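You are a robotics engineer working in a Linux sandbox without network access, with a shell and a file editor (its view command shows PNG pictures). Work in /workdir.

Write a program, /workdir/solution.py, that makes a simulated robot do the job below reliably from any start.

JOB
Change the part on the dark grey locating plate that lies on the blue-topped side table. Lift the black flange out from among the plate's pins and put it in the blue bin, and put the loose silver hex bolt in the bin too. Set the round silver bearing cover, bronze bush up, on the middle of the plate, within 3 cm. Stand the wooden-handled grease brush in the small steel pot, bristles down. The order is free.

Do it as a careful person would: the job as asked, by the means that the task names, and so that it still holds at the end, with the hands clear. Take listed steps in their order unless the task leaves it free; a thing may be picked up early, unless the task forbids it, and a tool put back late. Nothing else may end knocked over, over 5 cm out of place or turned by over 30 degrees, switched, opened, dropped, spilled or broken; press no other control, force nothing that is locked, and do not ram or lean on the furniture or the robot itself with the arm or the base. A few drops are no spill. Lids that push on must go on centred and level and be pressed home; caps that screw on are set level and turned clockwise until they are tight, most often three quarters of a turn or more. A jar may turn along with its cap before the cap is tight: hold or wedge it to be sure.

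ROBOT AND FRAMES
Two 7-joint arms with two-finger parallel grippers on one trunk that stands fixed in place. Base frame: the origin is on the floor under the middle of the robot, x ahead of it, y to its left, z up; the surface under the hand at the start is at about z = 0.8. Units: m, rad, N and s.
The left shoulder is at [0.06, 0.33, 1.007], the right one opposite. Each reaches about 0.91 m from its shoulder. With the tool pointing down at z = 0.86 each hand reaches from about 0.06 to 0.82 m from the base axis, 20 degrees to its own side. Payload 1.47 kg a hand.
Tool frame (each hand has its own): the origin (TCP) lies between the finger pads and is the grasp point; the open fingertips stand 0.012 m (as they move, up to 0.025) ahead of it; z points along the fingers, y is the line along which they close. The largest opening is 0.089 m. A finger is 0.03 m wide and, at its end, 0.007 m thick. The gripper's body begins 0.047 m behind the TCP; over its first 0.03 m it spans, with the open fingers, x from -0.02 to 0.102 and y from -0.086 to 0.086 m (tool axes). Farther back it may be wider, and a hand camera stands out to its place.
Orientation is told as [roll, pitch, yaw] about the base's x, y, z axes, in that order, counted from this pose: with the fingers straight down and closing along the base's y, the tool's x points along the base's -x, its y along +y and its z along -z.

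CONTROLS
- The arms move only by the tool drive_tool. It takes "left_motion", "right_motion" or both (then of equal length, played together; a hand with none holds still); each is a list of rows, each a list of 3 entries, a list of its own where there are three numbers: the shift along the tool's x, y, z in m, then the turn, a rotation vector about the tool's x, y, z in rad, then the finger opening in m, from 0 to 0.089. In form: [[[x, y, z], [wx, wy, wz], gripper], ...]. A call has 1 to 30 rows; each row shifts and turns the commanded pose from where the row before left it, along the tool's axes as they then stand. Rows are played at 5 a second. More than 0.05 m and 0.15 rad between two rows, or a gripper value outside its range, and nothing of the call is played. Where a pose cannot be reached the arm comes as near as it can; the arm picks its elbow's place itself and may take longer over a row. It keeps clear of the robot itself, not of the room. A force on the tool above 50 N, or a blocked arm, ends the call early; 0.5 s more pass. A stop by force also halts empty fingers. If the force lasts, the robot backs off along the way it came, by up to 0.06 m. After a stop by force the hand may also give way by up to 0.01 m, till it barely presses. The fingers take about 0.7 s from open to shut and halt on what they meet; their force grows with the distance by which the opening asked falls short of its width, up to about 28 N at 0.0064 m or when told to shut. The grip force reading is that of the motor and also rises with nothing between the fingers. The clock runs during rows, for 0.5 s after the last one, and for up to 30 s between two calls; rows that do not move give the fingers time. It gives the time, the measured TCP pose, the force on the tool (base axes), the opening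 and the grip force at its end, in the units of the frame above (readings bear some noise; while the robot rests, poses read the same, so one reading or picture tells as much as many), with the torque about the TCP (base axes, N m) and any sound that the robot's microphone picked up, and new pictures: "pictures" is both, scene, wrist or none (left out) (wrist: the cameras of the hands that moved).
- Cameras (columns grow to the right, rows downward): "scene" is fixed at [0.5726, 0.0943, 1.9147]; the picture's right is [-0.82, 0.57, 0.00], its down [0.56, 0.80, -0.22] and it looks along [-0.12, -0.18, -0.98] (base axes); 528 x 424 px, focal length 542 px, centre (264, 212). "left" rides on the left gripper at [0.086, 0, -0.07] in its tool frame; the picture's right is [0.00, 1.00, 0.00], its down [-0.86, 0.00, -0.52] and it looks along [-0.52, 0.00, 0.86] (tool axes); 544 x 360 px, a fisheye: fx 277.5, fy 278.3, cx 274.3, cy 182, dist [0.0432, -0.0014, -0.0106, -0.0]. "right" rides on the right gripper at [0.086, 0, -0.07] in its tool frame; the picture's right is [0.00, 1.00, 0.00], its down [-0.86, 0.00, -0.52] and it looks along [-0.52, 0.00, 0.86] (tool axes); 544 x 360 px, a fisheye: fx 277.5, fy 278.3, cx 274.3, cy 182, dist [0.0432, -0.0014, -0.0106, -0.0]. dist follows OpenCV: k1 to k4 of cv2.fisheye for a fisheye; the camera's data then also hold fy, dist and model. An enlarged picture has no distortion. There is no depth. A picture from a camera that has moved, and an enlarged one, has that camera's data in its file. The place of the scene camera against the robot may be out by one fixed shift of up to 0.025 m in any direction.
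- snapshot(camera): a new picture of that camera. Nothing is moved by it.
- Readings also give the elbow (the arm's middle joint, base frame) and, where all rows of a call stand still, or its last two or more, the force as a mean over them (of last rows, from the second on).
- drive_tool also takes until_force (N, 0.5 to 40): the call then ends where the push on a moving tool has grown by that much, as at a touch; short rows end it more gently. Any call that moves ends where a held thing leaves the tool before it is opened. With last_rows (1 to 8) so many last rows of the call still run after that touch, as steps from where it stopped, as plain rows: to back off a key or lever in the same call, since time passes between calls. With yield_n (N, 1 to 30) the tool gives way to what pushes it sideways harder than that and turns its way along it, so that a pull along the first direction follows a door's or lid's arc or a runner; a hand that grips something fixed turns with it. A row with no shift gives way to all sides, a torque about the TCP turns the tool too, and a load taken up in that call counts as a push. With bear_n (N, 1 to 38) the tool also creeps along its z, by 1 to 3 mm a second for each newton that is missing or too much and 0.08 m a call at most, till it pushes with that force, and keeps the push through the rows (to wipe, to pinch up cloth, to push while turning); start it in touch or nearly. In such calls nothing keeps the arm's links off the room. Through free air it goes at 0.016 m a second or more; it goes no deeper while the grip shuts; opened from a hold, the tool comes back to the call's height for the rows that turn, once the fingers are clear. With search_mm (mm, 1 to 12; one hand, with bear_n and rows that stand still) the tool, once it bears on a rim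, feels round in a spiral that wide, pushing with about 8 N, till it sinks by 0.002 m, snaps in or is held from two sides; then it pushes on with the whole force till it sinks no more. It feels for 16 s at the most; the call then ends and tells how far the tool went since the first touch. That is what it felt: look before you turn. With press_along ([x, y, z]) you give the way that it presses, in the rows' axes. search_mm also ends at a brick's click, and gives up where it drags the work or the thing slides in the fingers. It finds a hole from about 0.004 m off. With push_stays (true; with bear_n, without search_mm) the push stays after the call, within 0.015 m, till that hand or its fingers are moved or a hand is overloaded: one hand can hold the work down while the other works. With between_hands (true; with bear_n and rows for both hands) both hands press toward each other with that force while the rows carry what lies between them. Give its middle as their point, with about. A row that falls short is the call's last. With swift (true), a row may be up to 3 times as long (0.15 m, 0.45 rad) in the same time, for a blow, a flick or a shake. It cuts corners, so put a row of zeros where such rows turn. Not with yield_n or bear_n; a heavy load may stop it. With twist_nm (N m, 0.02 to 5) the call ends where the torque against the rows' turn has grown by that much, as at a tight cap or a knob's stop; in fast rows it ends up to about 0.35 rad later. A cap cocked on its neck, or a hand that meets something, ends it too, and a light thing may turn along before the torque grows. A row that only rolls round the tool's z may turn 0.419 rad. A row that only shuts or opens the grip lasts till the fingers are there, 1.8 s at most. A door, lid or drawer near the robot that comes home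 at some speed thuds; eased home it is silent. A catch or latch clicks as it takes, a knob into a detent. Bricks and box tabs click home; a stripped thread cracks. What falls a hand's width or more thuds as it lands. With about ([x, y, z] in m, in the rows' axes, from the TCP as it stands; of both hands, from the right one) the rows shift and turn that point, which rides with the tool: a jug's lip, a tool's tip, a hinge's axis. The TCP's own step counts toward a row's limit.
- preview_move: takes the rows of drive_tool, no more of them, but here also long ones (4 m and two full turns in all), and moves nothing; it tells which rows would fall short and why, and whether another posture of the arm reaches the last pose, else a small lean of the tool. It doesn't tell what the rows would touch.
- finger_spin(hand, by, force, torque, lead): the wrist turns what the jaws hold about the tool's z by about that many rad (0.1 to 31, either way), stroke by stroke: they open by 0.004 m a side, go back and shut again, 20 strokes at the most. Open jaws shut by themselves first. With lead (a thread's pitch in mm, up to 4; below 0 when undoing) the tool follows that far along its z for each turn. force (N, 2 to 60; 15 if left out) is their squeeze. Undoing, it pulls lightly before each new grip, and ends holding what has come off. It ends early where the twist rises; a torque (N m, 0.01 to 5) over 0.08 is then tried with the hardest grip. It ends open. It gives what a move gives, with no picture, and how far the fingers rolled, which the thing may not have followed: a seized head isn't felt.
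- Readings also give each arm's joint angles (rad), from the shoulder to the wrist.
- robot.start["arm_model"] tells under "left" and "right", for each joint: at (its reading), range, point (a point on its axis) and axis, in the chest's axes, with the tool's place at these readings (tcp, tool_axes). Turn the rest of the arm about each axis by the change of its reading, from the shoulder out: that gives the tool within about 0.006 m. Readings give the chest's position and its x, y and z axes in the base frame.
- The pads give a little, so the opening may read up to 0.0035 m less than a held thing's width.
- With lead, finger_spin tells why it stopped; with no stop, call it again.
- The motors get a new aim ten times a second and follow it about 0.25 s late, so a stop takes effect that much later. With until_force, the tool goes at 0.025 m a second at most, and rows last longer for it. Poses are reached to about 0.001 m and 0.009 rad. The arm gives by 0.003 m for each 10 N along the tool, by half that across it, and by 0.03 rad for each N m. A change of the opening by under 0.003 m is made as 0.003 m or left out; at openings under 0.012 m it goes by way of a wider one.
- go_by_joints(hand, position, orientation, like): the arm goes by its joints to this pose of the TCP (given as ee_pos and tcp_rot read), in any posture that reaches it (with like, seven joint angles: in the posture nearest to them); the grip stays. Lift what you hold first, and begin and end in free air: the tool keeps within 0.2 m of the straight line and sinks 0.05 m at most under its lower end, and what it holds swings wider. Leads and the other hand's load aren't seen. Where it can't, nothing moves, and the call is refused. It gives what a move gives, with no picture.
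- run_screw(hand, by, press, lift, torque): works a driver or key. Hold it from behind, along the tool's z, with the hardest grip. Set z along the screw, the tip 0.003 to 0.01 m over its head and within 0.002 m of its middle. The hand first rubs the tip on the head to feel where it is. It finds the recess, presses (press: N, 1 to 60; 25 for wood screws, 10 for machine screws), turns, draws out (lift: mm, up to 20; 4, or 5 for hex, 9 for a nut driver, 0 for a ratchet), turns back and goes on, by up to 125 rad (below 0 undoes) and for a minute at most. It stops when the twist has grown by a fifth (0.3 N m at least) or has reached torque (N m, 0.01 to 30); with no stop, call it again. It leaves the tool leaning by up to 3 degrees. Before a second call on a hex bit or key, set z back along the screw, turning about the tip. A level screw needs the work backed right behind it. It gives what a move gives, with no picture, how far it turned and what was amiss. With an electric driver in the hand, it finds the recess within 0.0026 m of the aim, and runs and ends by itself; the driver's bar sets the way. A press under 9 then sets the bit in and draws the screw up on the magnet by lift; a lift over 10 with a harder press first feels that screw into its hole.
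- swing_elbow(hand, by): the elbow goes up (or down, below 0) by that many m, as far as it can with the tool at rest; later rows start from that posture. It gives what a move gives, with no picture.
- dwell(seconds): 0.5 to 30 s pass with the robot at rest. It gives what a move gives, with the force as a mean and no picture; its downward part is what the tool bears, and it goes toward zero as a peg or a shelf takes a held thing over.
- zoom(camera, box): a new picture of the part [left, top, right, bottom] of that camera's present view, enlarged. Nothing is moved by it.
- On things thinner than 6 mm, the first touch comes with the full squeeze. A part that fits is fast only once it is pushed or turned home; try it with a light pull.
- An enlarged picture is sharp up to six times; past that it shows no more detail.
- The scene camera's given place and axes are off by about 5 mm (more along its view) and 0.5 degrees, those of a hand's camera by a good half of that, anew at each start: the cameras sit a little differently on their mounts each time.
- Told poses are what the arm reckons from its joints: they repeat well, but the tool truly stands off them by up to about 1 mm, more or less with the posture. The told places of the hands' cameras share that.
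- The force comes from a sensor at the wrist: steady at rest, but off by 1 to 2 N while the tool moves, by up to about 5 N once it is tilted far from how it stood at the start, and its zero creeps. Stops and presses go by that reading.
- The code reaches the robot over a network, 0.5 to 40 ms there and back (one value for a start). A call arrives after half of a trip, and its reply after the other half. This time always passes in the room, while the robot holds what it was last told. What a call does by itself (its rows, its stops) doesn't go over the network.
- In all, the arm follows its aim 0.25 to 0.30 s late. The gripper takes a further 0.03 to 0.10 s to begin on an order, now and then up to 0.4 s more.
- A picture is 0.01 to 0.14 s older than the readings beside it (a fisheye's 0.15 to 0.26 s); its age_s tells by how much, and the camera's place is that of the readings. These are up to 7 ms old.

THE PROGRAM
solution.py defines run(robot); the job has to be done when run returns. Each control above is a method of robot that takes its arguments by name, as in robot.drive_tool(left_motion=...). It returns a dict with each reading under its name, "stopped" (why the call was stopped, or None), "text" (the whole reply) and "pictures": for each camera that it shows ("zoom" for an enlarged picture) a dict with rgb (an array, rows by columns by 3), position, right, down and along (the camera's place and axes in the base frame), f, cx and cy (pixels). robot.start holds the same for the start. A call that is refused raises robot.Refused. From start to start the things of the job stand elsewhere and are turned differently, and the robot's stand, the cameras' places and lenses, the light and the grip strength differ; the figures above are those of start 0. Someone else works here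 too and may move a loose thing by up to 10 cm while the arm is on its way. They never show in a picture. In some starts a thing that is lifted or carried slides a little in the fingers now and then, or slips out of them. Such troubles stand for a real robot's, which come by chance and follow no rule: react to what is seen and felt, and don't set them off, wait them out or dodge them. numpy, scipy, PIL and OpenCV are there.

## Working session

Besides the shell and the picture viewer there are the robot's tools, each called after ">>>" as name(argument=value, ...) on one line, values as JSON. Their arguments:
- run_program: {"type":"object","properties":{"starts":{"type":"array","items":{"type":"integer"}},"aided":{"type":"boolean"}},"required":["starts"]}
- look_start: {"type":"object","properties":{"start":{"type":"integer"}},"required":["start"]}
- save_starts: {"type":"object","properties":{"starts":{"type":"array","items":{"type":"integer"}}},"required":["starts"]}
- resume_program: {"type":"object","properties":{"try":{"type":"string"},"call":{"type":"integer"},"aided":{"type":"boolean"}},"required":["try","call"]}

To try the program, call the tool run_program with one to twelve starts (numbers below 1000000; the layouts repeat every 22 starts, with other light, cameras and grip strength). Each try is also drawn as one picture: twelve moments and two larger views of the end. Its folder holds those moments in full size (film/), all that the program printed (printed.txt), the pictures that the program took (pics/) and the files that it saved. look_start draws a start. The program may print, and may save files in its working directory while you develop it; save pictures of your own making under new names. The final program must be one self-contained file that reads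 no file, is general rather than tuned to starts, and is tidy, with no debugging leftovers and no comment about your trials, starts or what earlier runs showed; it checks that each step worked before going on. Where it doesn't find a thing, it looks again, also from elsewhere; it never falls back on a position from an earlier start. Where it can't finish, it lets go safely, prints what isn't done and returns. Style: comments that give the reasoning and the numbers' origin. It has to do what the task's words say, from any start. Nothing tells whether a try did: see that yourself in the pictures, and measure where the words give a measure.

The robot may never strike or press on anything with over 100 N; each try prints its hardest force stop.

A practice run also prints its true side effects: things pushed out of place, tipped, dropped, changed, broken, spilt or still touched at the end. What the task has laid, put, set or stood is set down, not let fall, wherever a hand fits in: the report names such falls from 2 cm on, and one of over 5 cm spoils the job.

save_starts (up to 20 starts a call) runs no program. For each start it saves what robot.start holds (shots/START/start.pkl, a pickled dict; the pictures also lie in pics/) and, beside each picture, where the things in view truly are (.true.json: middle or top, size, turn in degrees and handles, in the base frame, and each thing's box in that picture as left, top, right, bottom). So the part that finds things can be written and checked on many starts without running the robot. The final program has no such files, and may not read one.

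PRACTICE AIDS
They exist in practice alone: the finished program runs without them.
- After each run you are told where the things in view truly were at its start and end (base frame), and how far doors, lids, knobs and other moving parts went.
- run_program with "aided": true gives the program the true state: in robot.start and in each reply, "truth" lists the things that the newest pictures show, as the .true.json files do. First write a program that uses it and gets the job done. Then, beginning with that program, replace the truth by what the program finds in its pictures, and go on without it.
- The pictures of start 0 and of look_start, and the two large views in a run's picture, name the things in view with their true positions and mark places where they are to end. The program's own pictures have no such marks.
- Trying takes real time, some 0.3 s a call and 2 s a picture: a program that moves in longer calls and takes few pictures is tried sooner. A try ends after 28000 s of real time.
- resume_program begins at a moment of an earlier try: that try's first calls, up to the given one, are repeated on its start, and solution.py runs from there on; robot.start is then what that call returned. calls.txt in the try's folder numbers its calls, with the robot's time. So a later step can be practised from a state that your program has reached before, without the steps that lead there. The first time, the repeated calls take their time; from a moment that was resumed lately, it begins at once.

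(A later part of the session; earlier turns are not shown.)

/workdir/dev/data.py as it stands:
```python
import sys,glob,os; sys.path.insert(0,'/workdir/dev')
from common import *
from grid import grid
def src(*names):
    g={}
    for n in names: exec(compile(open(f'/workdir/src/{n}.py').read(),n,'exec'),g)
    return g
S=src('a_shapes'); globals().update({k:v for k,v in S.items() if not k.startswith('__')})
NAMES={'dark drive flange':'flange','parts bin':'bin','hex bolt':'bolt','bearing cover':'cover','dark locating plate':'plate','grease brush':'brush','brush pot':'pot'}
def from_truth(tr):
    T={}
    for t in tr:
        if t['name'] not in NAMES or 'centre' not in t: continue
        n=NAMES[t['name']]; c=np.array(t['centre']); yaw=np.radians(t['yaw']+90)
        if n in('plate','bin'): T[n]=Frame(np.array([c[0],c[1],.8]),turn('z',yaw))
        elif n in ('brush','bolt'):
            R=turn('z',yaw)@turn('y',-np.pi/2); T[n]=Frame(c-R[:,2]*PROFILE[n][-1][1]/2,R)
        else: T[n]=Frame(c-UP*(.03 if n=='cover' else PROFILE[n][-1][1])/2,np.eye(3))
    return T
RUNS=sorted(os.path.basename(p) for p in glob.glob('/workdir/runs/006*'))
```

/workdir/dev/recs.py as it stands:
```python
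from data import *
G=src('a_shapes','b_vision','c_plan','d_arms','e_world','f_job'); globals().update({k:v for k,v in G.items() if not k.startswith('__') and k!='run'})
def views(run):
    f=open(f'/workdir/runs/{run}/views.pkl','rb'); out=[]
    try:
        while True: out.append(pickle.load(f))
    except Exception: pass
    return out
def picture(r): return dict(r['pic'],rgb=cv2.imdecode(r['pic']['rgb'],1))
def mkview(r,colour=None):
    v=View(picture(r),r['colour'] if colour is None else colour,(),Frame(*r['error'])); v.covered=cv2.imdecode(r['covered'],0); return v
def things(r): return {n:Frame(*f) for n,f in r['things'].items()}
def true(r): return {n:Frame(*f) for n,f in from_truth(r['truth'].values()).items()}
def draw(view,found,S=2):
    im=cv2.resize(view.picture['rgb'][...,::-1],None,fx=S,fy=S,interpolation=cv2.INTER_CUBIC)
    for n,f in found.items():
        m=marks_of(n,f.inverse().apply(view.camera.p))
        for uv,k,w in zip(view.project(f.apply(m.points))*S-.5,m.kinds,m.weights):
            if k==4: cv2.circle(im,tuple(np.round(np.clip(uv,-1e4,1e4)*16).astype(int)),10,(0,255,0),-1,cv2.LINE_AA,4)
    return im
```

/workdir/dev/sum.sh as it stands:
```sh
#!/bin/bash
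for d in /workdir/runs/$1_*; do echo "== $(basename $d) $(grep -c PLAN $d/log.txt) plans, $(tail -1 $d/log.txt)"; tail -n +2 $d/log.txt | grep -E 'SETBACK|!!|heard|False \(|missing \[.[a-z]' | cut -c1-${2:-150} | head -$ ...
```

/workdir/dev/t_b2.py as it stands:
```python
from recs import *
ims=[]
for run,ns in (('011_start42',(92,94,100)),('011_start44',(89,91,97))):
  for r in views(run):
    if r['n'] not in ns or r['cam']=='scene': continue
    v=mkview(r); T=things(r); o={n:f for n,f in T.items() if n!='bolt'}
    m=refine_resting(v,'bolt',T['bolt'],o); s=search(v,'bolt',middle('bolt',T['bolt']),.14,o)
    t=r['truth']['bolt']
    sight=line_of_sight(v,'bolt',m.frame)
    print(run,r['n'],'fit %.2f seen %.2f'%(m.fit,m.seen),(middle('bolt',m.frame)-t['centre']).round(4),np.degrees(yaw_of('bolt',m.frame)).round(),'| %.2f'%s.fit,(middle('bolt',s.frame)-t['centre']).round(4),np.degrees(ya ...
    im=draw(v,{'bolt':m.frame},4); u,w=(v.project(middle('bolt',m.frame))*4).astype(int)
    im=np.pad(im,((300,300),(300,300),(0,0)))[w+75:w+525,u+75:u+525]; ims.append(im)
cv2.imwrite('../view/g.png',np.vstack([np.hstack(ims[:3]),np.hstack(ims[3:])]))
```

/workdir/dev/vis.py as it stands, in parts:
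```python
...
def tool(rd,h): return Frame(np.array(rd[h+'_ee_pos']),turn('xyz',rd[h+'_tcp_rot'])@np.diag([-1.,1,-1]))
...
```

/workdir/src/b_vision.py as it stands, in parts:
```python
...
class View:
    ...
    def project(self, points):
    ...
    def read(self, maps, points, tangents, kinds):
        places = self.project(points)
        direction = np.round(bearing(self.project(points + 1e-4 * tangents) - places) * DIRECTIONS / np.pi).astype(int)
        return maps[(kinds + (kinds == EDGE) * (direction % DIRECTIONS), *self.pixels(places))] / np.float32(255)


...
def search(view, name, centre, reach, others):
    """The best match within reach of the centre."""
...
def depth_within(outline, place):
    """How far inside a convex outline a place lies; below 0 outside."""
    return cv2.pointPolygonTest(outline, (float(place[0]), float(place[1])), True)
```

>>> run_program(starts=[122,123,124,125,126,127,128,129,130,131,132,134], aided=true)

```text
start 122: the program ran to its end; ended at 288 s after 160 calls; force stops 0; side effects: none; picture: runs/014_start122/film.png
truly, at the start (base frame, m): dark drive flange middle [0.73, -0.05, 0.846], turned -90.0 degrees; parts bin middle [0.465, 0.218, 0.862], turned -18.0 degrees; hex bolt middle [0.326, -0.007, 0.807], turned -90.0 degrees; bearing cover middle [0.465, -0.194, 0.815], turned -43.0 degrees; dark locating plate middle [0.73, -0.05, 0.846], turned -90.0 degrees; grease brush middle [0.31, -0.155, 0.811], turned -90.0 degrees; brush pot top [0.535, 0.019, 0.804], turned -33.0 degrees; bronze bush of cover one middle [0.465, -0.194, 0.834], slid to 0.0 (shut 0.0, open 0.014); brush pot middle [0.535, 0.019, 0.84], turned -33.0 degrees
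truly, at the end (base frame, m): dark drive flange middle [0.483, 0.254, 0.836], turned -78.0 degrees; parts bin middle [0.465, 0.218, 0.862], turned -18.0 degrees; hex bolt middle [0.444, 0.156, 0.811], turned -33.0 degrees; bearing cover middle [0.731, -0.05, 0.829], turned -43.0 degrees; dark locating plate middle [0.73, -0.05, 0.846], turned -90.0 degrees; grease brush middle [0.535, 0.021, 0.886], turned 161.0 degrees; brush pot top [0.535, 0.019, 0.804], turned -33.0 degrees
truly, parts that move: bronze bush of cover one slides from 0 (shut) to 14 (open) mm: 0 at the start, 0 to 0 on the way, 0 at the end
Setback: stopped in row 10 (left hand): the held thing left the tool

start 123: the program ran to its end; ended at 284 s after 161 calls; force stops 0; side effects: none; picture: runs/014_start123/film.png
truly, at the start (base frame, m): dark drive flange middle [0.78, -0.05, 0.846], turned -90.0 degrees; parts bin middle [0.471, 0.169, 0.862], turned 86.0 degrees; hex bolt middle [0.376, -0.007, 0.807], turned -90.0 degrees; bearing cover middle [0.544, -0.22, 0.815], turned 124.0 degrees; dark locating plate middle [0.78, -0.05, 0.846], turned -90.0 degrees; grease brush middle [0.36, -0.155, 0.811], turned -90.0 degrees; brush pot top [0.483, -0.02, 0.804], turned -19.0 degrees; brush pot middle [0.483, -0.02, 0.84], turned -19.0 degrees; bronze bush of cover one middle [0.544, -0.22, 0.834], slid to 0.0 (shut 0.0, open 0.014)
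truly, at the end (base frame, m): dark drive flange middle [0.439, 0.174, 0.836], turned -65.0 degrees; parts bin middle [0.471, 0.169, 0.862], turned 86.0 degrees; hex bolt middle [0.541, 0.162, 0.811], turned 98.0 degrees; bearing cover middle [0.782, -0.049, 0.829], turned 163.0 degrees; dark locating plate middle [0.78, -0.05, 0.846], turned -90.0 degrees; grease brush middle [0.482, -0.02, 0.886], turned 139.0 degrees; brush pot top [0.483, -0.02, 0.804], turned -19.0 degrees
truly, parts that move: bronze bush of cover one slides from 0 (shut) to 14 (open) mm: 0 at the start, 0 to 0 on the way, 0 at the end
Setback: the flange is not where it was

start 124: the program ran to its end; ended at 251 s after 145 calls; force stops 0; side effects: none; picture: runs/014_start124/film.png
truly, at the start (base frame, m): dark drive flange middle [0.73, -0.1, 0.846], turned -90.0 degrees; parts bin middle [0.425, 0.148, 0.862], turned 60.0 degrees; hex bolt middle [0.326, -0.057, 0.807], turned -90.0 degrees; bearing cover middle [0.431, -0.104, 0.815], turned -14.0 degrees; dark locating plate middle [0.73, -0.1, 0.846], turned -90.0 degrees; grease brush middle [0.31, -0.205, 0.811], turned -90.0 degrees; brush pot top [0.552, -0.126, 0.804], turned 97.0 degrees; bronze bush of cover one middle [0.431, -0.104, 0.834], slid to 0.0 (shut 0.0, open 0.014); brush pot middle [0.552, -0.126, 0.84], turned 97.0 degrees
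truly, at the end (base frame, m): dark drive flange middle [0.393, 0.169, 0.836], turned -9.0 degrees; parts bin middle [0.425, 0.148, 0.862], turned 60.0 degrees; hex bolt middle [0.486, 0.113, 0.811], turned -112.0 degrees; bearing cover middle [0.73, -0.1, 0.829], turned -34.0 degrees; dark locating plate middle [0.73, -0.1, 0.846], turned -90.0 degrees; grease brush middle [0.551, -0.126, 0.886], turned 118.0 degrees; brush pot top [0.552, -0.126, 0.804], turned 97.0 degrees
truly, parts that move: bronze bush of cover one slides from 0 (shut) to 14 (open) mm: 0 at the start, 0 to 0 on the way, 0 at the end

start 125: the program ran to its end; ended at 316 s after 180 calls; force stops 0; side effects: none; picture: runs/014_start125/film.png
truly, at the start (base frame, m): dark drive flange middle [0.73, -0.05, 0.846], turned -90.0 degrees; parts bin middle [0.461, 0.179, 0.862], turned 160.0 degrees; hex bolt middle [0.326, -0.007, 0.807], turned -90.0 degrees; bearing cover middle [0.49, -0.213, 0.815], turned -11.0 degrees; dark locating plate middle [0.73, -0.05, 0.846], turned -90.0 degrees; grease brush middle [0.31, -0.155, 0.811], turned -90.0 degrees; brush pot top [0.47, -0.038, 0.804], turned -156.0 degrees; brush pot middle [0.47, -0.038, 0.84], turned -156.0 degrees; bronze bush of cover one middle [0.49, -0.213, 0.834], slid to 0.0 (shut 0.0, open 0.014)
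truly, at the end (base frame, m): dark drive flange middle [0.458, 0.156, 0.836], turned -77.0 degrees; parts bin middle [0.461, 0.179, 0.862], turned 160.0 degrees; hex bolt middle [0.485, 0.245, 0.811], turned -32.0 degrees; bearing cover middle [0.73, -0.05, 0.829], turned -26.0 degrees; dark locating plate middle [0.73, -0.05, 0.846], turned -90.0 degrees; grease brush middle [0.472, -0.037, 0.886], turned 147.0 degrees; brush pot top [0.47, -0.038, 0.804], turned -156.0 degrees
truly, parts that move: bronze bush of cover one slides from 0 (shut) to 14 (open) mm: 0 at the start, 0 to 0 on the way, 0 at the end
Setback: the flange is not where it was

start 126: the program ran to its end; ended at 371 s after 201 calls; force stops 0; side effects: none; picture: runs/014_start126/film.png
truly, at the start (base frame, m): dark drive flange middle [0.78, -0.05, 0.846], turned -90.0 degrees; parts bin middle [0.401, 0.172, 0.862], turned 164.0 degrees; hex bolt middle [0.376, -0.007, 0.807], turned -90.0 degrees; bearing cover middle [0.573, -0.102, 0.815], turned 31.0 degrees; dark locating plate middle [0.78, -0.05, 0.846], turned -90.0 degrees; grease brush middle [0.36, -0.155, 0.811], turned -90.0 degrees; brush pot top [0.453, -0.081, 0.804], turned -82.0 degrees; brush pot middle [0.453, -0.081, 0.84], turned -82.0 degrees; bronze bush of cover one middle [0.573, -0.102, 0.834], slid to 0.0 (shut 0.0, open 0.014)
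truly, at the end (base frame, m): dark drive flange middle [0.712, -0.046, 0.879], turned -76.0 degrees; parts bin middle [0.401, 0.172, 0.862], turned 164.0 degrees; hex bolt middle [0.424, 0.249, 0.811], turned -10.0 degrees; bearing cover middle [0.556, 0.026, 0.815], turned 22.0 degrees; dark locating plate middle [0.78, -0.05, 0.846], turned -90.0 degrees; grease brush middle [0.455, -0.081, 0.886], turned -49.0 degrees; brush pot top [0.453, -0.081, 0.804], turned -82.0 degrees
truly, parts that move: bronze bush of cover one slides from 0 (shut) to 14 (open) mm: 0 at the start, 0 to 0 on the way, 0 at the end
Setback: stopped in row 7 (right hand): the held thing left the tool
Setback: the cover could not be set down
Setback: stopped in row 4 (right hand): the force on the tool changed by as much as was asked
Setback: stopped in row 5 (right hand): the force on the tool changed by as much as was asked
Setback: stopped in row 4 (right hand): the force on the tool changed by as much as was asked
Not done: the flange was not seen in its place (bin).
Not done: the cover was not seen in its place (plate).

start 127: the program ran to its end; ended at 364 s after 205 calls; force stops 0; side effects: none; picture: runs/014_start127/film.png
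truly, at the start (base frame, m): dark drive flange middle [0.78, -0.1, 0.846], turned -90.0 degrees; parts bin middle [0.558, 0.205, 0.862], turned 101.0 degrees; hex bolt middle [0.376, -0.057, 0.807], turned -90.0 degrees; bearing cover middle [0.503, -0.201, 0.815], turned 89.0 degrees; dark locating plate middle [0.78, -0.1, 0.846], turned -90.0 degrees; grease brush middle [0.36, -0.205, 0.811], turned -90.0 degrees; brush pot top [0.466, -0.004, 0.804], turned 41.0 degrees; brush pot middle [0.466, -0.004, 0.84], turned 41.0 degrees; bronze bush of cover one middle [0.503, -0.201, 0.834], slid to 0.0 (shut 0.0, open 0.014)
truly, at the end (base frame, m): dark drive flange middle [0.536, 0.201, 0.836], turned -84.0 degrees; parts bin middle [0.558, 0.205, 0.862], turned 101.0 degrees; hex bolt middle [0.635, 0.219, 0.811], turned -92.0 degrees; bearing cover middle [0.781, -0.1, 0.829], turned 89.0 degrees; dark locating plate middle [0.78, -0.1, 0.846], turned -90.0 degrees; grease brush middle [0.469, -0.003, 0.886], turned 0.0 degrees; brush pot top [0.466, -0.004, 0.804], turned 41.0 degrees
truly, parts that move: bronze bush of cover one slides from 0 (shut) to 14 (open) mm: 0 at the start, 0 to 0 on the way, 0 at the end
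Setback: stopped in row 10 (left hand): the held thing left the tool
Setback: stopped in row 9 (left hand): the held thing left the tool

start 128: the program ran to its end; ended at 361 s after 200 calls; force stops 0; side effects: none; picture: runs/014_start128/film.png
truly, at the start (base frame, m): dark drive flange middle [0.78, 0.0, 0.846], turned -90.0 degrees; parts bin middle [0.424, 0.247, 0.862], turned -96.0 degrees; hex bolt middle [0.376, 0.043, 0.807], turned -90.0 degrees; bearing cover middle [0.544, -0.153, 0.815], turned 47.0 degrees; dark locating plate middle [0.78, 0.0, 0.846], turned -90.0 degrees; grease brush middle [0.36, -0.105, 0.811], turned -90.0 degrees; brush pot top [0.565, -0.022, 0.804], turned 120.0 degrees; bronze bush of cover one middle [0.544, -0.153, 0.834], slid to 0.0 (shut 0.0, open 0.014); brush pot middle [0.565, -0.022, 0.84], turned 120.0 degrees
truly, at the end (base frame, m): dark drive flange middle [0.463, 0.245, 0.836], turned 25.0 degrees; parts bin middle [0.424, 0.247, 0.862], turned -96.0 degrees; hex bolt middle [0.37, 0.253, 0.811], turned -82.0 degrees; bearing cover middle [0.779, 0.001, 0.829], turned 77.0 degrees; dark locating plate middle [0.78, 0.0, 0.846], turned -90.0 degrees; grease brush middle [0.566, -0.021, 0.886], turned -13.0 degrees; brush pot top [0.565, -0.022, 0.804], turned 120.0 degrees
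truly, parts that move: bronze bush of cover one slides from 0 (shut) to 14 (open) mm: 0 at the start, 0 to 0 on the way, 0 at the end
Setback: stopped in row 7 (left hand): the held thing left the tool
Setback: stopped in row 6 (left hand): the held thing left the tool

start 129: the program ran to its end; ended at 371 s after 198 calls; force stops 0; side effects: brush on the floor; picture: runs/014_start129/film.png
truly, at the start (base frame, m): dark drive flange middle [0.78, -0.05, 0.846], turned -90.0 degrees; parts bin middle [0.43, 0.239, 0.862], turned -86.0 degrees; hex bolt middle [0.376, -0.007, 0.807], turned -90.0 degrees; bearing cover middle [0.538, -0.202, 0.815], turned 128.0 degrees; dark locating plate middle [0.78, -0.05, 0.846], turned -90.0 degrees; grease brush middle [0.36, -0.155, 0.811], turned -90.0 degrees; brush pot top [0.46, 0.004, 0.804], turned 78.0 degrees; brush pot middle [0.46, 0.004, 0.84], turned 78.0 degrees; bronze bush of cover one middle [0.538, -0.202, 0.834], slid to 0.0 (shut 0.0, open 0.014)
truly, at the end (base frame, m): dark drive flange middle [0.469, 0.247, 0.836], turned -55.0 degrees; parts bin middle [0.43, 0.239, 0.862], turned -86.0 degrees; hex bolt middle [0.362, 0.235, 0.811], turned 98.0 degrees; bearing cover middle [0.781, -0.051, 0.829], turned 117.0 degrees; dark locating plate middle [0.78, -0.05, 0.846], turned -90.0 degrees; grease brush middle [0.475, -0.694, 0.011], turned 179.0 degrees; brush pot top [0.46, 0.004, 0.804], turned 78.0 degrees
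truly, parts that move: bronze bush of cover one slides from 0 (shut) to 14 (open) mm: 0 at the start, 0 to 0 on the way, 0 at the end
Setback: stopped in row 8 (right hand): the held thing left the tool
Setback: stopped in row 6 (right hand): the held thing left the tool
Setback: stopped in row 9 (right hand): the held thing left the tool
Setback: stopped in row 10 (left hand): the held thing left the tool
Not done: the brush was not seen in its place (pot).

start 130: the program ran to its end; ended at 332 s after 186 calls; force stops 0; side effects: none; picture: runs/014_start130/film.png
truly, at the start (base frame, m): dark drive flange middle [0.78, -0.05, 0.846], turned -90.0 degrees; parts bin middle [0.459, 0.104, 0.862], turned -90.0 degrees; hex bolt middle [0.376, -0.007, 0.807], turned -90.0 degrees; bearing cover middle [0.53, -0.207, 0.815], turned -12.0 degrees; dark locating plate middle [0.78, -0.05, 0.846], turned -90.0 degrees; grease brush middle [0.36, -0.155, 0.811], turned -90.0 degrees; brush pot top [0.535, -0.048, 0.804], turned 85.0 degrees; bronze bush of cover one middle [0.53, -0.207, 0.834], slid to 0.0 (shut 0.0, open 0.014); brush pot middle [0.535, -0.048, 0.84], turned 85.0 degrees
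truly, at the end (base frame, m): dark drive flange middle [0.496, 0.099, 0.836], turned -158.0 degrees; parts bin middle [0.459, 0.104, 0.862], turned -90.0 degrees; hex bolt middle [0.395, 0.104, 0.811], turned 98.0 degrees; bearing cover middle [0.78, -0.051, 0.829], turned 30.0 degrees; dark locating plate middle [0.78, -0.05, 0.846], turned -90.0 degrees; grease brush middle [0.533, -0.046, 0.886], turned 128.0 degrees; brush pot top [0.535, -0.048, 0.804], turned 85.0 degrees
truly, parts that move: bronze bush of cover one slides from 0 (shut) to 14 (open) mm: 0 at the start, 0 to 0 on the way, 0 at the end
Setback: the flange is not where it was

start 131: the program ran to its end; ended at 335 s after 189 calls; force stops 0; side effects: none; picture: runs/014_start131/film.png
truly, at the start (base frame, m): dark drive flange middle [0.73, -0.1, 0.846], turned -90.0 degrees; parts bin middle [0.573, 0.22, 0.862], turned -87.0 degrees; hex bolt middle [0.326, -0.057, 0.807], turned -90.0 degrees; bearing cover middle [0.516, -0.211, 0.815], turned 63.0 degrees; dark locating plate middle [0.73, -0.1, 0.846], turned -90.0 degrees; grease brush middle [0.31, -0.205, 0.811], turned -90.0 degrees; brush pot top [0.549, -0.052, 0.804], turned -73.0 degrees; brush pot middle [0.549, -0.052, 0.84], turned -73.0 degrees; bronze bush of cover one middle [0.516, -0.211, 0.834], slid to 0.0 (shut 0.0, open 0.014)
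truly, at the end (base frame, m): dark drive flange middle [0.613, 0.22, 0.836], turned -55.0 degrees; parts bin middle [0.573, 0.22, 0.862], turned -87.0 degrees; hex bolt middle [0.507, 0.218, 0.811], turned -92.0 degrees; bearing cover middle [0.73, -0.1, 0.829], turned 62.0 degrees; dark locating plate middle [0.73, -0.1, 0.846], turned -90.0 degrees; grease brush middle [0.548, -0.053, 0.886], turned -76.0 degrees; brush pot top [0.549, -0.052, 0.804], turned -73.0 degrees
truly, parts that move: bronze bush of cover one slides from 0 (shut) to 14 (open) mm: 0 at the start, 0 to 0 on the way, 0 at the end
Setback: stopped in row 12 (left hand): the held thing left the tool

start 132: the program ran to its end; ended at 685 s after 360 calls; force stops 0; side effects: none; picture: runs/014_start132/film.png
truly, at the start (base frame, m): dark drive flange middle [0.73, -0.05, 0.846], turned -90.0 degrees; parts bin middle [0.401, 0.117, 0.862], turned -94.0 degrees; hex bolt middle [0.326, -0.007, 0.807], turned -90.0 degrees; bearing cover middle [0.494, -0.15, 0.815], turned 99.0 degrees; dark locating plate middle [0.73, -0.05, 0.846], turned -90.0 degrees; grease brush middle [0.31, -0.155, 0.811], turned -90.0 degrees; brush pot top [0.289, -0.085, 0.804], turned 129.0 degrees; brush pot middle [0.289, -0.085, 0.84], turned 129.0 degrees; bronze bush of cover one middle [0.494, -0.15, 0.834], slid to 0.0 (shut 0.0, open 0.014)
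truly, at the end (base frame, m): dark drive flange middle [0.439, 0.116, 0.836], turned -11.0 degrees; parts bin middle [0.401, 0.117, 0.862], turned -94.0 degrees; hex bolt middle [0.327, 0.122, 0.811], turned 108.0 degrees; bearing cover middle [0.731, -0.05, 0.829], turned 98.0 degrees; dark locating plate middle [0.73, -0.05, 0.846], turned -90.0 degrees; grease brush middle [0.288, -0.087, 0.886], turned -81.0 degrees; brush pot top [0.289, -0.085, 0.804], turned 129.0 degrees
truly, parts that move: bronze bush of cover one slides from 0 (shut) to 14 (open) mm: 0 at the start, 0 to 0 on the way, 0 at the end
Setback: the fingers closed to 0.020 m instead of 0.010 m
Setback: the bolt does not stay where it was seen
Setback: the bolt does not stay where it was seen
Setback: the bolt does not stay where it was seen
Setback: the bolt does not stay where it was seen

start 134: the program ran to its end; ended at 306 s after 172 calls; force stops 0; side effects: none; picture: runs/014_start134/film.png
truly, at the start (base frame, m): dark drive flange middle [0.78, -0.1, 0.846], turned -90.0 degrees; parts bin middle [0.481, 0.119, 0.862], turned 98.0 degrees; hex bolt middle [0.376, -0.057, 0.807], turned -90.0 degrees; bearing cover middle [0.574, -0.046, 0.815], turned 179.0 degrees; dark locating plate middle [0.78, -0.1, 0.846], turned -90.0 degrees; grease brush middle [0.36, -0.205, 0.811], turned -90.0 degrees; brush pot top [0.51, -0.135, 0.804], turned -6.0 degrees; brush pot middle [0.51, -0.135, 0.84], turned -6.0 degrees; bronze bush of cover one middle [0.574, -0.046, 0.834], slid to 0.0 (shut 0.0, open 0.014)
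truly, at the end (base frame, m): dark drive flange middle [0.451, 0.113, 0.836], turned -85.0 degrees; parts bin middle [0.481, 0.119, 0.862], turned 98.0 degrees; hex bolt middle [0.55, 0.125, 0.811], turned -92.0 degrees; bearing cover middle [0.782, -0.098, 0.829], turned 39.0 degrees; dark locating plate middle [0.78, -0.1, 0.846], turned -90.0 degrees; grease brush middle [0.508, -0.136, 0.886], turned 118.0 degrees; brush pot top [0.51, -0.135, 0.804], turned -6.0 degrees
truly, parts that move: bronze bush of cover one slides from 0 (shut) to 14 (open) mm: 0 at the start, 0 to 0 on the way, 0 at the end
```

```bash
cd /workdir; dev/sum.sh 014 130 10 | grep -v 'False ('
```

```text
== 014_start122 5 plans, 160 287.6 END cpu 63
123 223.8 SETBACK in transfer stopped in row 10 (left hand): the held thing left the tool; the commanded pose is now the measured 
== 014_start123 5 plans, 161 284.0 END cpu 64
 27  53.7 SETBACK in transfer the flange is not where it was
== 014_start124 4 plans, 145 251.2 END cpu 54
== 014_start125 6 plans, 180 315.6 END cpu 75
 27  54.3 SETBACK in transfer the flange is not where it was
== 014_start126 7 plans, 201 370.7 END cpu 85
 30  65.7 SETBACK in transfer stopped in row 7 (right hand): the held thing left the tool; the commanded pose is now the measured 
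 37  74.8 survey pla 2 bin 3 cov 2 pot 2 bru 2 bol 2 missing ['flange'] [('flange', [0.712, -0.045, 0.879], 57)]
 84 152.8 survey pla 2 bin 1 cov 2 pot 2 bru 2 bol 2 missing ['flange'] [('flange', [0.712, -0.045, 0.879], 57)]
113 209.4 SETBACK in transfer the cover could not be set down
138 256.4 SETBACK in transfer stopped in row 4 (right hand): the force on the tool changed by as much as was asked; the commanded 
151 281.9 SETBACK in transfer stopped in row 5 (right hand): the force on the tool changed by as much as was asked; the commanded 
164 307.0 SETBACK in transfer stopped in row 4 (right hand): the force on the tool changed by as much as was asked; the commanded 
Not done: the flange was not seen in its place (bin).
Not done: the cover was not seen in its place (plate).
== 014_start127 7 plans, 205 364.1 END cpu 79
148 263.3 SETBACK in transfer stopped in row 10 (left hand): the held thing left the tool; the commanded pose is now the measured 
167 301.7 heard thud
167 301.7 SETBACK in transfer stopped in row 9 (left hand): the held thing left the tool; the commanded pose is now the measured o
== 014_start128 7 plans, 200 361.3 END cpu 84
 53 113.2 SETBACK in transfer stopped in row 7 (left hand): the held thing left the tool; the commanded pose is now the measured o
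103 196.9 SETBACK in transfer stopped in row 6 (left hand): the held thing left the tool; the commanded pose is now the measured o
== 014_start129 7 plans, 198 370.7 END cpu 79
 27  62.0 SETBACK in transfer stopped in row 8 (right hand): the held thing left the tool; the commanded pose is now the measured 
 43  92.9 SETBACK in transfer stopped in row 6 (right hand): the held thing left the tool; the commanded pose is now the measured 
 63 129.2 SETBACK in transfer stopped in row 9 (right hand): the held thing left the tool; the commanded pose is now the measured 
176 324.7 SETBACK in transfer stopped in row 10 (left hand): the held thing left the tool; the commanded pose is now the measured 
178 327.6 heard thud, thud
184 334.8 survey pla 3 bin 2 fla 1 cov 4 pot 1 bol 1 missing ['brush'] [('brush', [0.475, -0.694, 0.011], 92)]
Not done: the brush was not seen in its place (pot).
== 014_start130 6 plans, 186 332.1 END cpu 73
 27  54.7 SETBACK in transfer the flange is not where it was
== 014_start131 6 plans, 189 334.9 END cpu 76
150 271.1 SETBACK in transfer stopped in row 12 (left hand): the held thing left the tool; the commanded pose is now the measured 
== 014_start132 31 plans, 360 685.1 END cpu 194
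 93 179.5 SETBACK in transfer the fingers closed to 0.020 m instead of 0.010 m
130 255.2 SETBACK in transfer the bolt does not stay where it was seen
166 329.5 SETBACK in transfer the bolt does not stay where it was seen
202 403.9 SETBACK in transfer the bolt does not stay where it was seen
238 478.4 SETBACK in transfer the bolt does not stay where it was seen
== 014_start134 5 plans, 172 305.7 END cpu 64
```

```bash
cd /workdir; sed -n '/^ 19 /,/^ 37 /p' runs/014_start126/log.txt | cut -c1-200; echo; sed -n '/PLAN brush/,/^178 /p' runs/014_start129/log.txt | cut -c1-200; echo; sed -n '/PLAN bolt/,/^115 /p' runs/014_start132/log.txt | head -22 | cut -c1-150; echo; grep -h 'stop .*left the tool' runs/01[1-4]*/log.txt | sed 's/.*in row \([0-9]*\).*\[(\(\[[^]]*\]\).*/\1 \2/' | tr '\n' ';'; cd dev; cat > t_v.py <<'E'
from recs import *
ims=[]
for a in sys.argv[1:]:
    run,n,name,half=a.split(':'); half=int(half)
    r=min(views(run),key=lambda r:abs(r['n']-int(n))); v=mkview(r); c=np.array(r['truth'][name]['centre'])
    u,w=v.project(c).astype(int); im=np.pad(v.picture['rgb'][...,::-1],((300,300),(300,300),(0,0)))[w+300-half:w+300+half,u+300-half:u+300+half]
    ims.append(cv2.resize(im,(400,400),interpolation=cv2.INTER_CUBIC)); print(r['n'],r['cam'],{k:x for k,x in r['truth'][name].items() if k in('centre','yaw','tilt')})
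while len(ims)%3 and len(ims)>3: ims.append(ims[0]*0)
cv2.imwrite('../view/g.png',np.vstack([np.hstack(ims[i:i+3]) for i in range(0,len(ims),3)]))
E
python t_v.py 014_start126:37:flange:110 014_start126:100:flange:150 014_start132:90:bolt:120 014_start132:100:bolt:60 014_start132:103:bolt:90 014_start132:105:bolt:110
```

```text
 19  38.7 PLAN flange staged right room 20 h0 t27 [ 0.777 -0.051  0.856] -> right room 20 h80 t27 [0.54  0.038 0.842]
 21  50.3 look right flange pla 2 bin 3 fla 2 cov 2 pot 1 bru 2 bol 2
 23  54.0 look right flange pla 2 bin 3 fla 1 cov 2 pot 1 bru 2 bol 2
 25  57.6 look right flange pla 2 bin 3 fla 1 cov 2 pot 1 bru 2 bol 2
 28  63.4 look right None pla 2 bin 3 cov 2 pot 1 bru 2 bol 2 *fla 1 [-0.003  0.001  0.009] 0.048
 29  63.4   put True right room 20 h80 t27 [0.539 0.039 0.841]
 30  65.7 stop stopped in row 7 (right hand): the held thing left the tool; the commanded pose is now the [([0.671, -0.0091, 0.9898], [0.2, -0.5, 0.8], 0.0)]
 30  65.7 SETBACK in transfer stopped in row 7 (right hand): the held thing left the tool; the commanded pose is now the measured one
 37  74.8 survey pla 2 bin 3 cov 2 pot 2 bru 2 bol 2 missing ['flange'] [('flange', [0.712, -0.045, 0.879], 57)]

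167 298.2 PLAN brush  left room 20 h359 t40 [ 0.313 -0.154  0.83 ] -> left room 20 h40 t-50 [0.477 0.014 0.934]
170 311.5 look left brush pla 3 bin 2 fla 1 cov 4 pot 1 bru 1 bol 1
172 316.5 look left brush pla 3 bin 2 fla 1 cov 4 pot 1 bru 1 bol 1
174 320.1 look left brush pla 3 bin 2 fla 1 cov 4 pot 1 bru 1 bol 1
176 324.7 stop stopped in row 10 (left hand): the held thing left the tool; the commanded pose is now the [([0.4257, -0.1129, 0.9224], [0.6, 0.1, -0.6], 0.0)]
176 324.7 SETBACK in transfer stopped in row 10 (left hand): the held thing left the tool; the commanded pose is now the measured one
178 327.6 heard thud, thud

 85 152.1 PLAN bolt  left room 6 h218 t-10 [ 0.32  -0.006  0.829] -> left room 8 h0 t-10 [0.337 0.122 0.833]
 87 166.8 look left bolt pla 2 bin 2 fla 3 cov 2 pot 2 bru 2 bol 2
 89 171.7 look left bolt pla 2 bin 2 fla 3 cov 2 pot 1 bru 2 bol 0
 91 175.3 look left bolt pla 2 bin 2 fla 3 cov 2 pot 1 bru 2 bol 0
 93 179.5 SETBACK in transfer the fingers closed to 0.020 m instead of 0.010 m
100 189.0 survey pla 2 bin 2 fla 3 cov 2 pot 1 bru 2 bol 1 missing [] []
101 189.0 PLAN bolt  left room 6 h-136 t-5 [ 0.31  -0.009  0.828] -> left room 8 h-20 t-5 [0.331 0.121 0.832]
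103 203.1 look left bolt pla 2 bin 2 fla 3 cov 2 pot 2 bru 2 bol 2
105 208.0 look left bolt pla 2 bin 2 fla 3 cov 2 pot 1 bru 1 bol 1
107 211.7 look left bolt pla 2 bin 2 fla 3 cov 2 pot 1 bru 1 bol 7
109 214.5 PLAN bolt  left room 4 h230 t-5 [ 0.313 -0.009  0.828] -> left room 10 h-20 t-5 [0.329 0.124 0.832]
111 218.7 look left bolt pla 2 bin 2 fla 3 cov 2 pot 1 bru 1 bol 1
112 218.7 PLAN bolt  left room 4 h-135 t0 [ 0.309 -0.011  0.826] -> left room 10 h0 t0 [0.338 0.122 0.83 ]
114 223.6 look left bolt pla 2 bin 2 fla 2 cov 2 pot 1 bru 1 bol 1
116 228.7 look left bolt pla 2 bin 2 fla 2 cov 2 pot 2 bru 2 bol 1
118 232.5 look left bolt pla 2 bin 2 fla 2 cov 2 pot 2 bru 2 bol 6
120 235.4 PLAN bolt  left room 6 h226 t-5 [ 0.313 -0.009  0.828] -> left room 10 h-20 t-5 [0.329 0.124 0.832]
122 239.6 look left bolt pla 2 bin 2 fla 2 cov 2 pot 1 bru 1 bol 1
123 239.6 PLAN bolt  left room 4 h-136 t-5 [ 0.309 -0.01   0.828] -> left room 8 h-20 t-5 [0.331 0.121 0.832]
125 243.8 look left bolt pla 2 bin 2 fla 2 cov 2 pot 2 bru 1 bol 2
127 248.7 look left bolt pla 2 bin 2 fla 2 cov 2 pot 1 bru 1 bol 1
129 252.3 look left bolt pla 2 bin 2 fla 2 cov 2 pot 1 bru 1 bol 7

14 [0.4668, -0.0899, 0.975];8 [0.4338, -0.0514, 0.8695];14 [0.4293, -0.1138, 0.9762];8 [0.451, -0.1144, 0.9639];4 [0.406, -0.1558, 0.9916];7 [0.4869, -0.067, 0.9841];8 [0.4641, -0.0412, 0.893];8 [0.4635, -0.0539, 0.9494];9 [0.4651, -0.0409, 0.9007];7 [0.4191, -0.224, 0.9558];7 [0.4685, -0.0556, 0.9723];10 [0.4092, -0.0697, 0.9725];6 [0.447, -0.0529, 0.9429];7 [0.5763, -0.1103, 0.8698];10 [0.4302, -0.1127, 0.9098];6 [0.5741, -0.0471, 0.9538];8 [0.755, -0.1234, 0.9928];6 [0.6288, -0.114, 0.8818];7 [0.8005, -0.0675, 0.9672];4 [0.7291, -0.066, 1.0094];13 [0.4435, 0.2281, 0.9733];7 [0.4416, -0.1161, 0.8545];5 [0.4309, -0.1106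, 0.8564];10 [0.3676, -0.0946, 0.9166];7 [0.671, -0.0091, 0.9898];10 [0.4438, -0.1653, 0.9174];9 [0.4172, -0.1702, 0.9761];7 [0.4994, 0.069, 0.9821];6 [0.4438, 0.0161, 0.8469];8 [0.7794, -0.0501, 0.9843];6 [0.7774, -0.05, 0.9559];9 [0.595, -0.0622, 0.988];10 [0.4257, -0.1129, 0.9224];12 [0.3917, -0.1634, 0.9606];37 scene {'centre': [0.712, -0.045, 0.879], 'yaw': -72.0, 'tilt': 57}
99 right {'centre': [0.712, -0.045, 0.879], 'yaw': -72.0, 'tilt': 57}
89 left {'centre': [0.326, -0.007, 0.807], 'yaw': -90.0, 'tilt': 95}
100 scene {'centre': [0.314, -0.007, 0.807], 'yaw': -53.0, 'tilt': 95}
103 left {'centre': [0.314, -0.007, 0.807], 'yaw': -53.0, 'tilt': 95}
105 left {'centre': [0.314, -0.007, 0.807], 'yaw': -53.0, 'tilt': 95}
```

View /workdir/view/g.png

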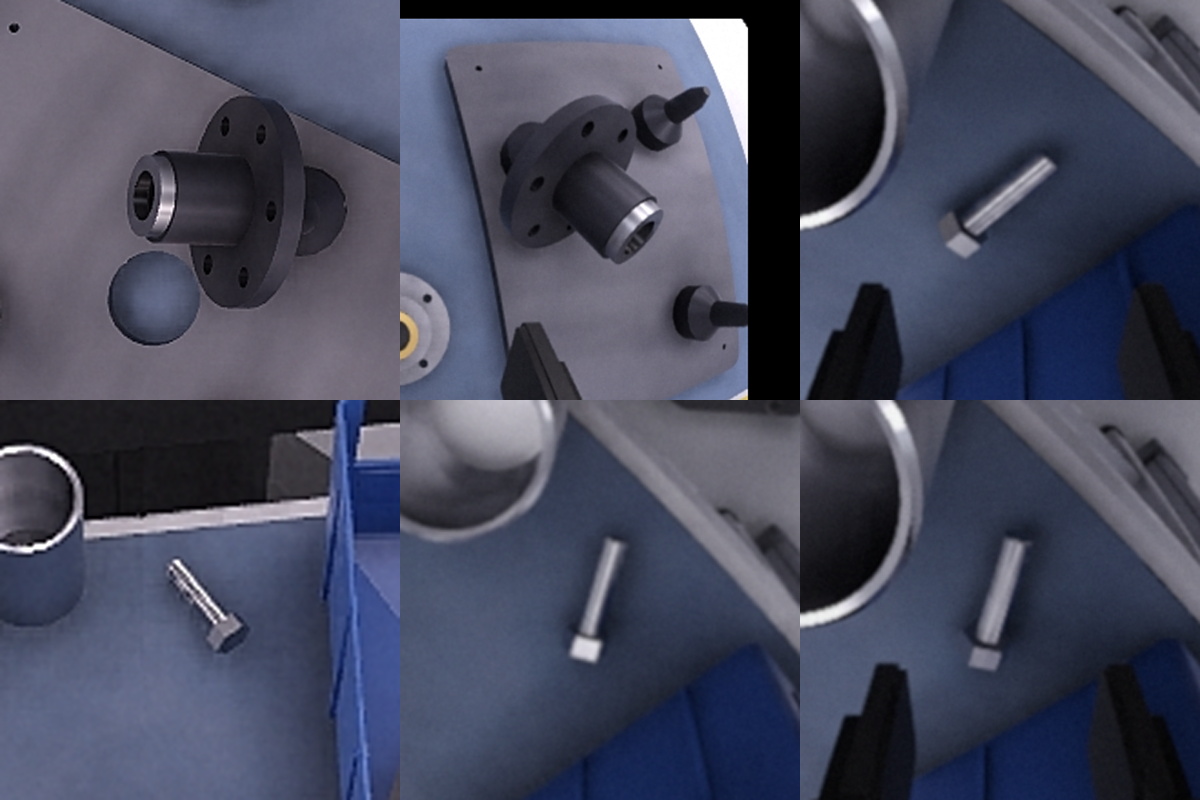

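```bash
cd /workdir/dev; cat > t_slips.py <<'E'
from recs import *
import re
rows=[]
for run in sorted(os.listdir('../runs')):
    if not (sys.argv[1]<=run[:3]<=sys.argv[2]): continue
    L=open(f'../runs/{run}/log.txt').read().split('\n'); R=None; name=None
    for l in L:
        m=re.search(r'PLAN (\w+)',l)
        if m: name=m[1]
        m=re.search(r'stop .*left the tool.*\[\((\[[^]]*\])',l)
        if m:
            R=R or views(run); n=int(l.split()[0]); tcp=np.array(eval(m[1]))
            b=[r for r in R if r['n']<n][-1]; a=[r for r in R if r['n']>n][0]
            h=b['cam'] if b['cam']!='scene' else b['load'][1]
            off=np.array(b['truth'][name]['centre'])-b['readings'][h+'_ee_pos']; c=tcp+off; t=a['truth'][name]
            rows.append((name,run[9:],c.round(2).tolist(),((np.array(t['centre'])-c)[:2]*1000).round().astype(int).tolist(),'dyaw',t['yaw']-b['truth'][name]['yaw'] if name=='brush' else '','tilt',t['tilt'],'depth %.2f'%depth_within(a['table'],c)))
for r in sorted(rows): print(*r)
print(a['table'].reshape(-1,2).min(0),a['table'].reshape(-1,2).max(0),a['truth']['plate']['centre'])
E
python t_slips.py 009 014; python t_v.py 014_start132:91:bolt:150 014_start132:107:bolt:150 014_start132:118:bolt:150 >/dev/null
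```

```text
Traceback (most recent call last):
  File "/workdir/dev/t_slips.py", line 6, in <module>
    L=open(f'../runs/{run}/log.txt').read().split('\n'); R=None; name=None
      ~~~~^^^^^^^^^^^^^^^^^^^^^^^^^^
FileNotFoundError: [Errno 2] No such file or directory: '../runs/010_start27/log.txt'
```

View /workdir/view/g.png

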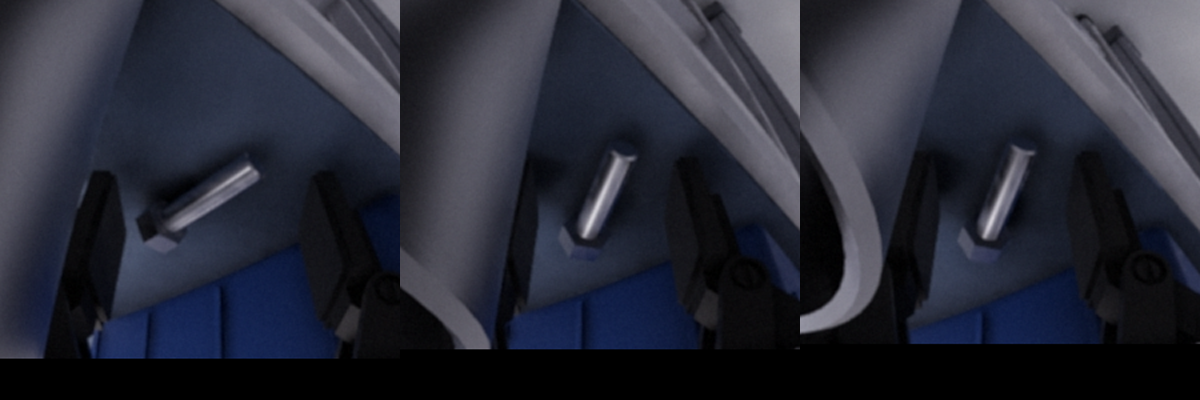

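```bash
cd /workdir/dev; sed -i "s/    if not (sys.argv\[1\]<=run\[:3\]<=sys.argv\[2\]): continue/    if not (sys.argv[1]<=run[:3]<=sys.argv[2]) or run[:3]=='010': continue/" t_slips.py; python t_slips.py 009 014; sed -i "s/for run,ns in .*/for run,ns in (('014_start132',(107,118)),('009_start35',range(200))):/; s/    v=mkview(r); T=things(r); o=/    if 'bolt' not in r['things'] or apart(r['pic']['position'],r['things']['bolt'][0])>.13 or r['pic']['position'][2]>.91: continue\n    v=mkview(r); T=things(r); o=/; s/draw(v,{'bolt':m.frame},4)/draw(v,{'bolt':s.frame},4)/; s/^cv2.imwrite.*/cv2.imwrite('..\/view\/g.png',np.hstack(ims[:3]))/" t_b2.py; python t_b2.py
```

```text
bolt 110 [0.41, -0.07, 0.95] [31, 9] dyaw  tilt 95 depth 0.14
bolt 110 [0.45, -0.06, 0.92] [1, 42] dyaw  tilt 95 depth 0.17
bolt 121 [0.45, 0.23, 0.95] [3, -24] dyaw  tilt 95 depth 0.04
bolt 128 [0.45, 0.02, 0.83] [-42, 13] dyaw  tilt 95 depth 0.12
bolt 22 [0.41, -0.06, 0.95] [0, 38] dyaw  tilt 95 depth 0.13
bolt 32 [0.53, 0.23, 0.95] [-32, -22] dyaw  tilt 95 depth 0.09
bolt 42 [0.47, -0.09, 0.95] [-15, 17] dyaw  tilt 95 depth 0.14
bolt 42 [0.49, 0.1, 0.95] [34, 1] dyaw  tilt 95 depth 0.16
bolt 42 [0.69, 0.16, 0.94] [23, 22] dyaw  tilt 95 depth 0.16
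bolt 70 [0.47, -0.05, 0.93] [-22, -5] dyaw  tilt 95 depth 0.14
bolt 70 [0.47, -0.04, 0.87] [-9, 5] dyaw  tilt 95 depth 0.14
bolt 77 [0.47, -0.04, 0.88] [-5, 9] dyaw  tilt 95 depth 0.15
bolt 79 [0.47, -0.06, 0.95] [-79, 40] dyaw  tilt 95 depth 0.15
brush 111 [0.47, -0.11, 0.89] [-11, -73] dyaw -11.0 tilt 92 depth 0.14
brush 121 [0.46, -0.11, 0.84] [-49, -17] dyaw 0.0 tilt 92 depth 0.14
brush 121 [0.47, -0.12, 0.84] [-60, -13] dyaw -3.0 tilt 92 depth 0.14
brush 122 [0.41, -0.1, 0.9] [1, 1] dyaw 0.0 tilt 92 depth 0.14
brush 127 [0.46, -0.17, 0.96] [11, 9] dyaw -3.0 tilt 92 depth 0.14
brush 127 [0.47, -0.17, 0.9] [-8, -4] dyaw 0.0 tilt 92 depth 0.14
brush 129 [0.47, -0.11, 0.9] [2, -581] dyaw 269.0 tilt 92 depth 0.14
brush 131 [0.42, -0.16, 0.94] [3, -7] dyaw 4.0 tilt 92 depth 0.14
brush 42 [0.36, -0.16, 0.95] [-157, 233] dyaw 183.0 tilt 92 depth 0.03
brush 47 [0.47, -0.11, 0.96] [9, -13] dyaw 3.0 tilt 92 depth 0.14
brush 47 [0.5, -0.11, 0.95] [1, 2] dyaw -5.0 tilt 92 depth 0.14
brush 58 [0.44, -0.16, 0.97] [0, -9] dyaw -7.0 tilt 92 depth 0.15
cover 111 [0.58, -0.11, 0.85] [-17, -10] dyaw  tilt 0 depth 0.15
cover 112 [0.57, -0.05, 0.93] [-3, -4] dyaw  tilt 0 depth 0.25
cover 120 [0.63, -0.11, 0.86] [-29, -35] dyaw  tilt 0 depth 0.14
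cover 42 [0.43, -0.05, 0.85] [4, -28] dyaw  tilt 0 depth 0.11
cover 42 [0.5, -0.13, 0.96] [-15, -5] dyaw  tilt 0 depth 0.13
cover 77 [0.42, -0.22, 0.93] [4, 3] dyaw  tilt 0 depth 0.03
flange 118 [0.75, -0.13, 0.97] [0, 1] dyaw  tilt 0 depth 0.13
flange 121 [0.73, -0.07, 0.98] [24, 13] dyaw  tilt 0 depth -0.01
flange 121 [0.8, -0.07, 0.96] [1, -2] dyaw  tilt 0 depth -0.06
flange 126 [0.67, -0.01, 0.98] [39, -36] dyaw  tilt 57 depth 0.20
flange 128 [0.49, 0.07, 0.96] [-3, -3] dyaw  tilt 0 depth 0.17
flange 129 [0.6, -0.06, 0.98] [36, 13] dyaw  tilt 11 depth 0.20
flange 129 [0.78, -0.05, 0.95] [3, -1] dyaw  tilt 0 depth 0.21
flange 129 [0.78, -0.05, 0.97] [-3, 3] dyaw  tilt 0 depth 0.21
flange 42 [0.7, 0.16, 0.98] [26, -32] dyaw  tilt 13 depth 0.16
flange 70 [0.48, -0.06, 0.96] [18, 0] dyaw  tilt 0 depth 0.16
[ 0.276 -0.304] [0.944 0.264] [0.73, -0.1, 0.846]
014_start132 107 fit 0.62 seen 1.00 [ 0.001  -0.0001  0.001 ] -149.0 | 0.75 [-0.0054 -0.0046  0.001 ] 35.0 -53.0 elev 36.0 0.124
014_start132 118 fit 0.62 seen 1.00 [ 0.0007 -0.0004  0.001 ] -149.0 | 0.74 [-0.0049 -0.004   0.001 ] 31.0 -53.0 elev 41.0 0.123
009_start35 87 fit 0.86 seen 1.00 [0.0035 0.0005 0.001 ] 171.0 | 0.86 [0.0036 0.0006 0.001 ] 170.0 -90.0 elev 40.0 0.13
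```

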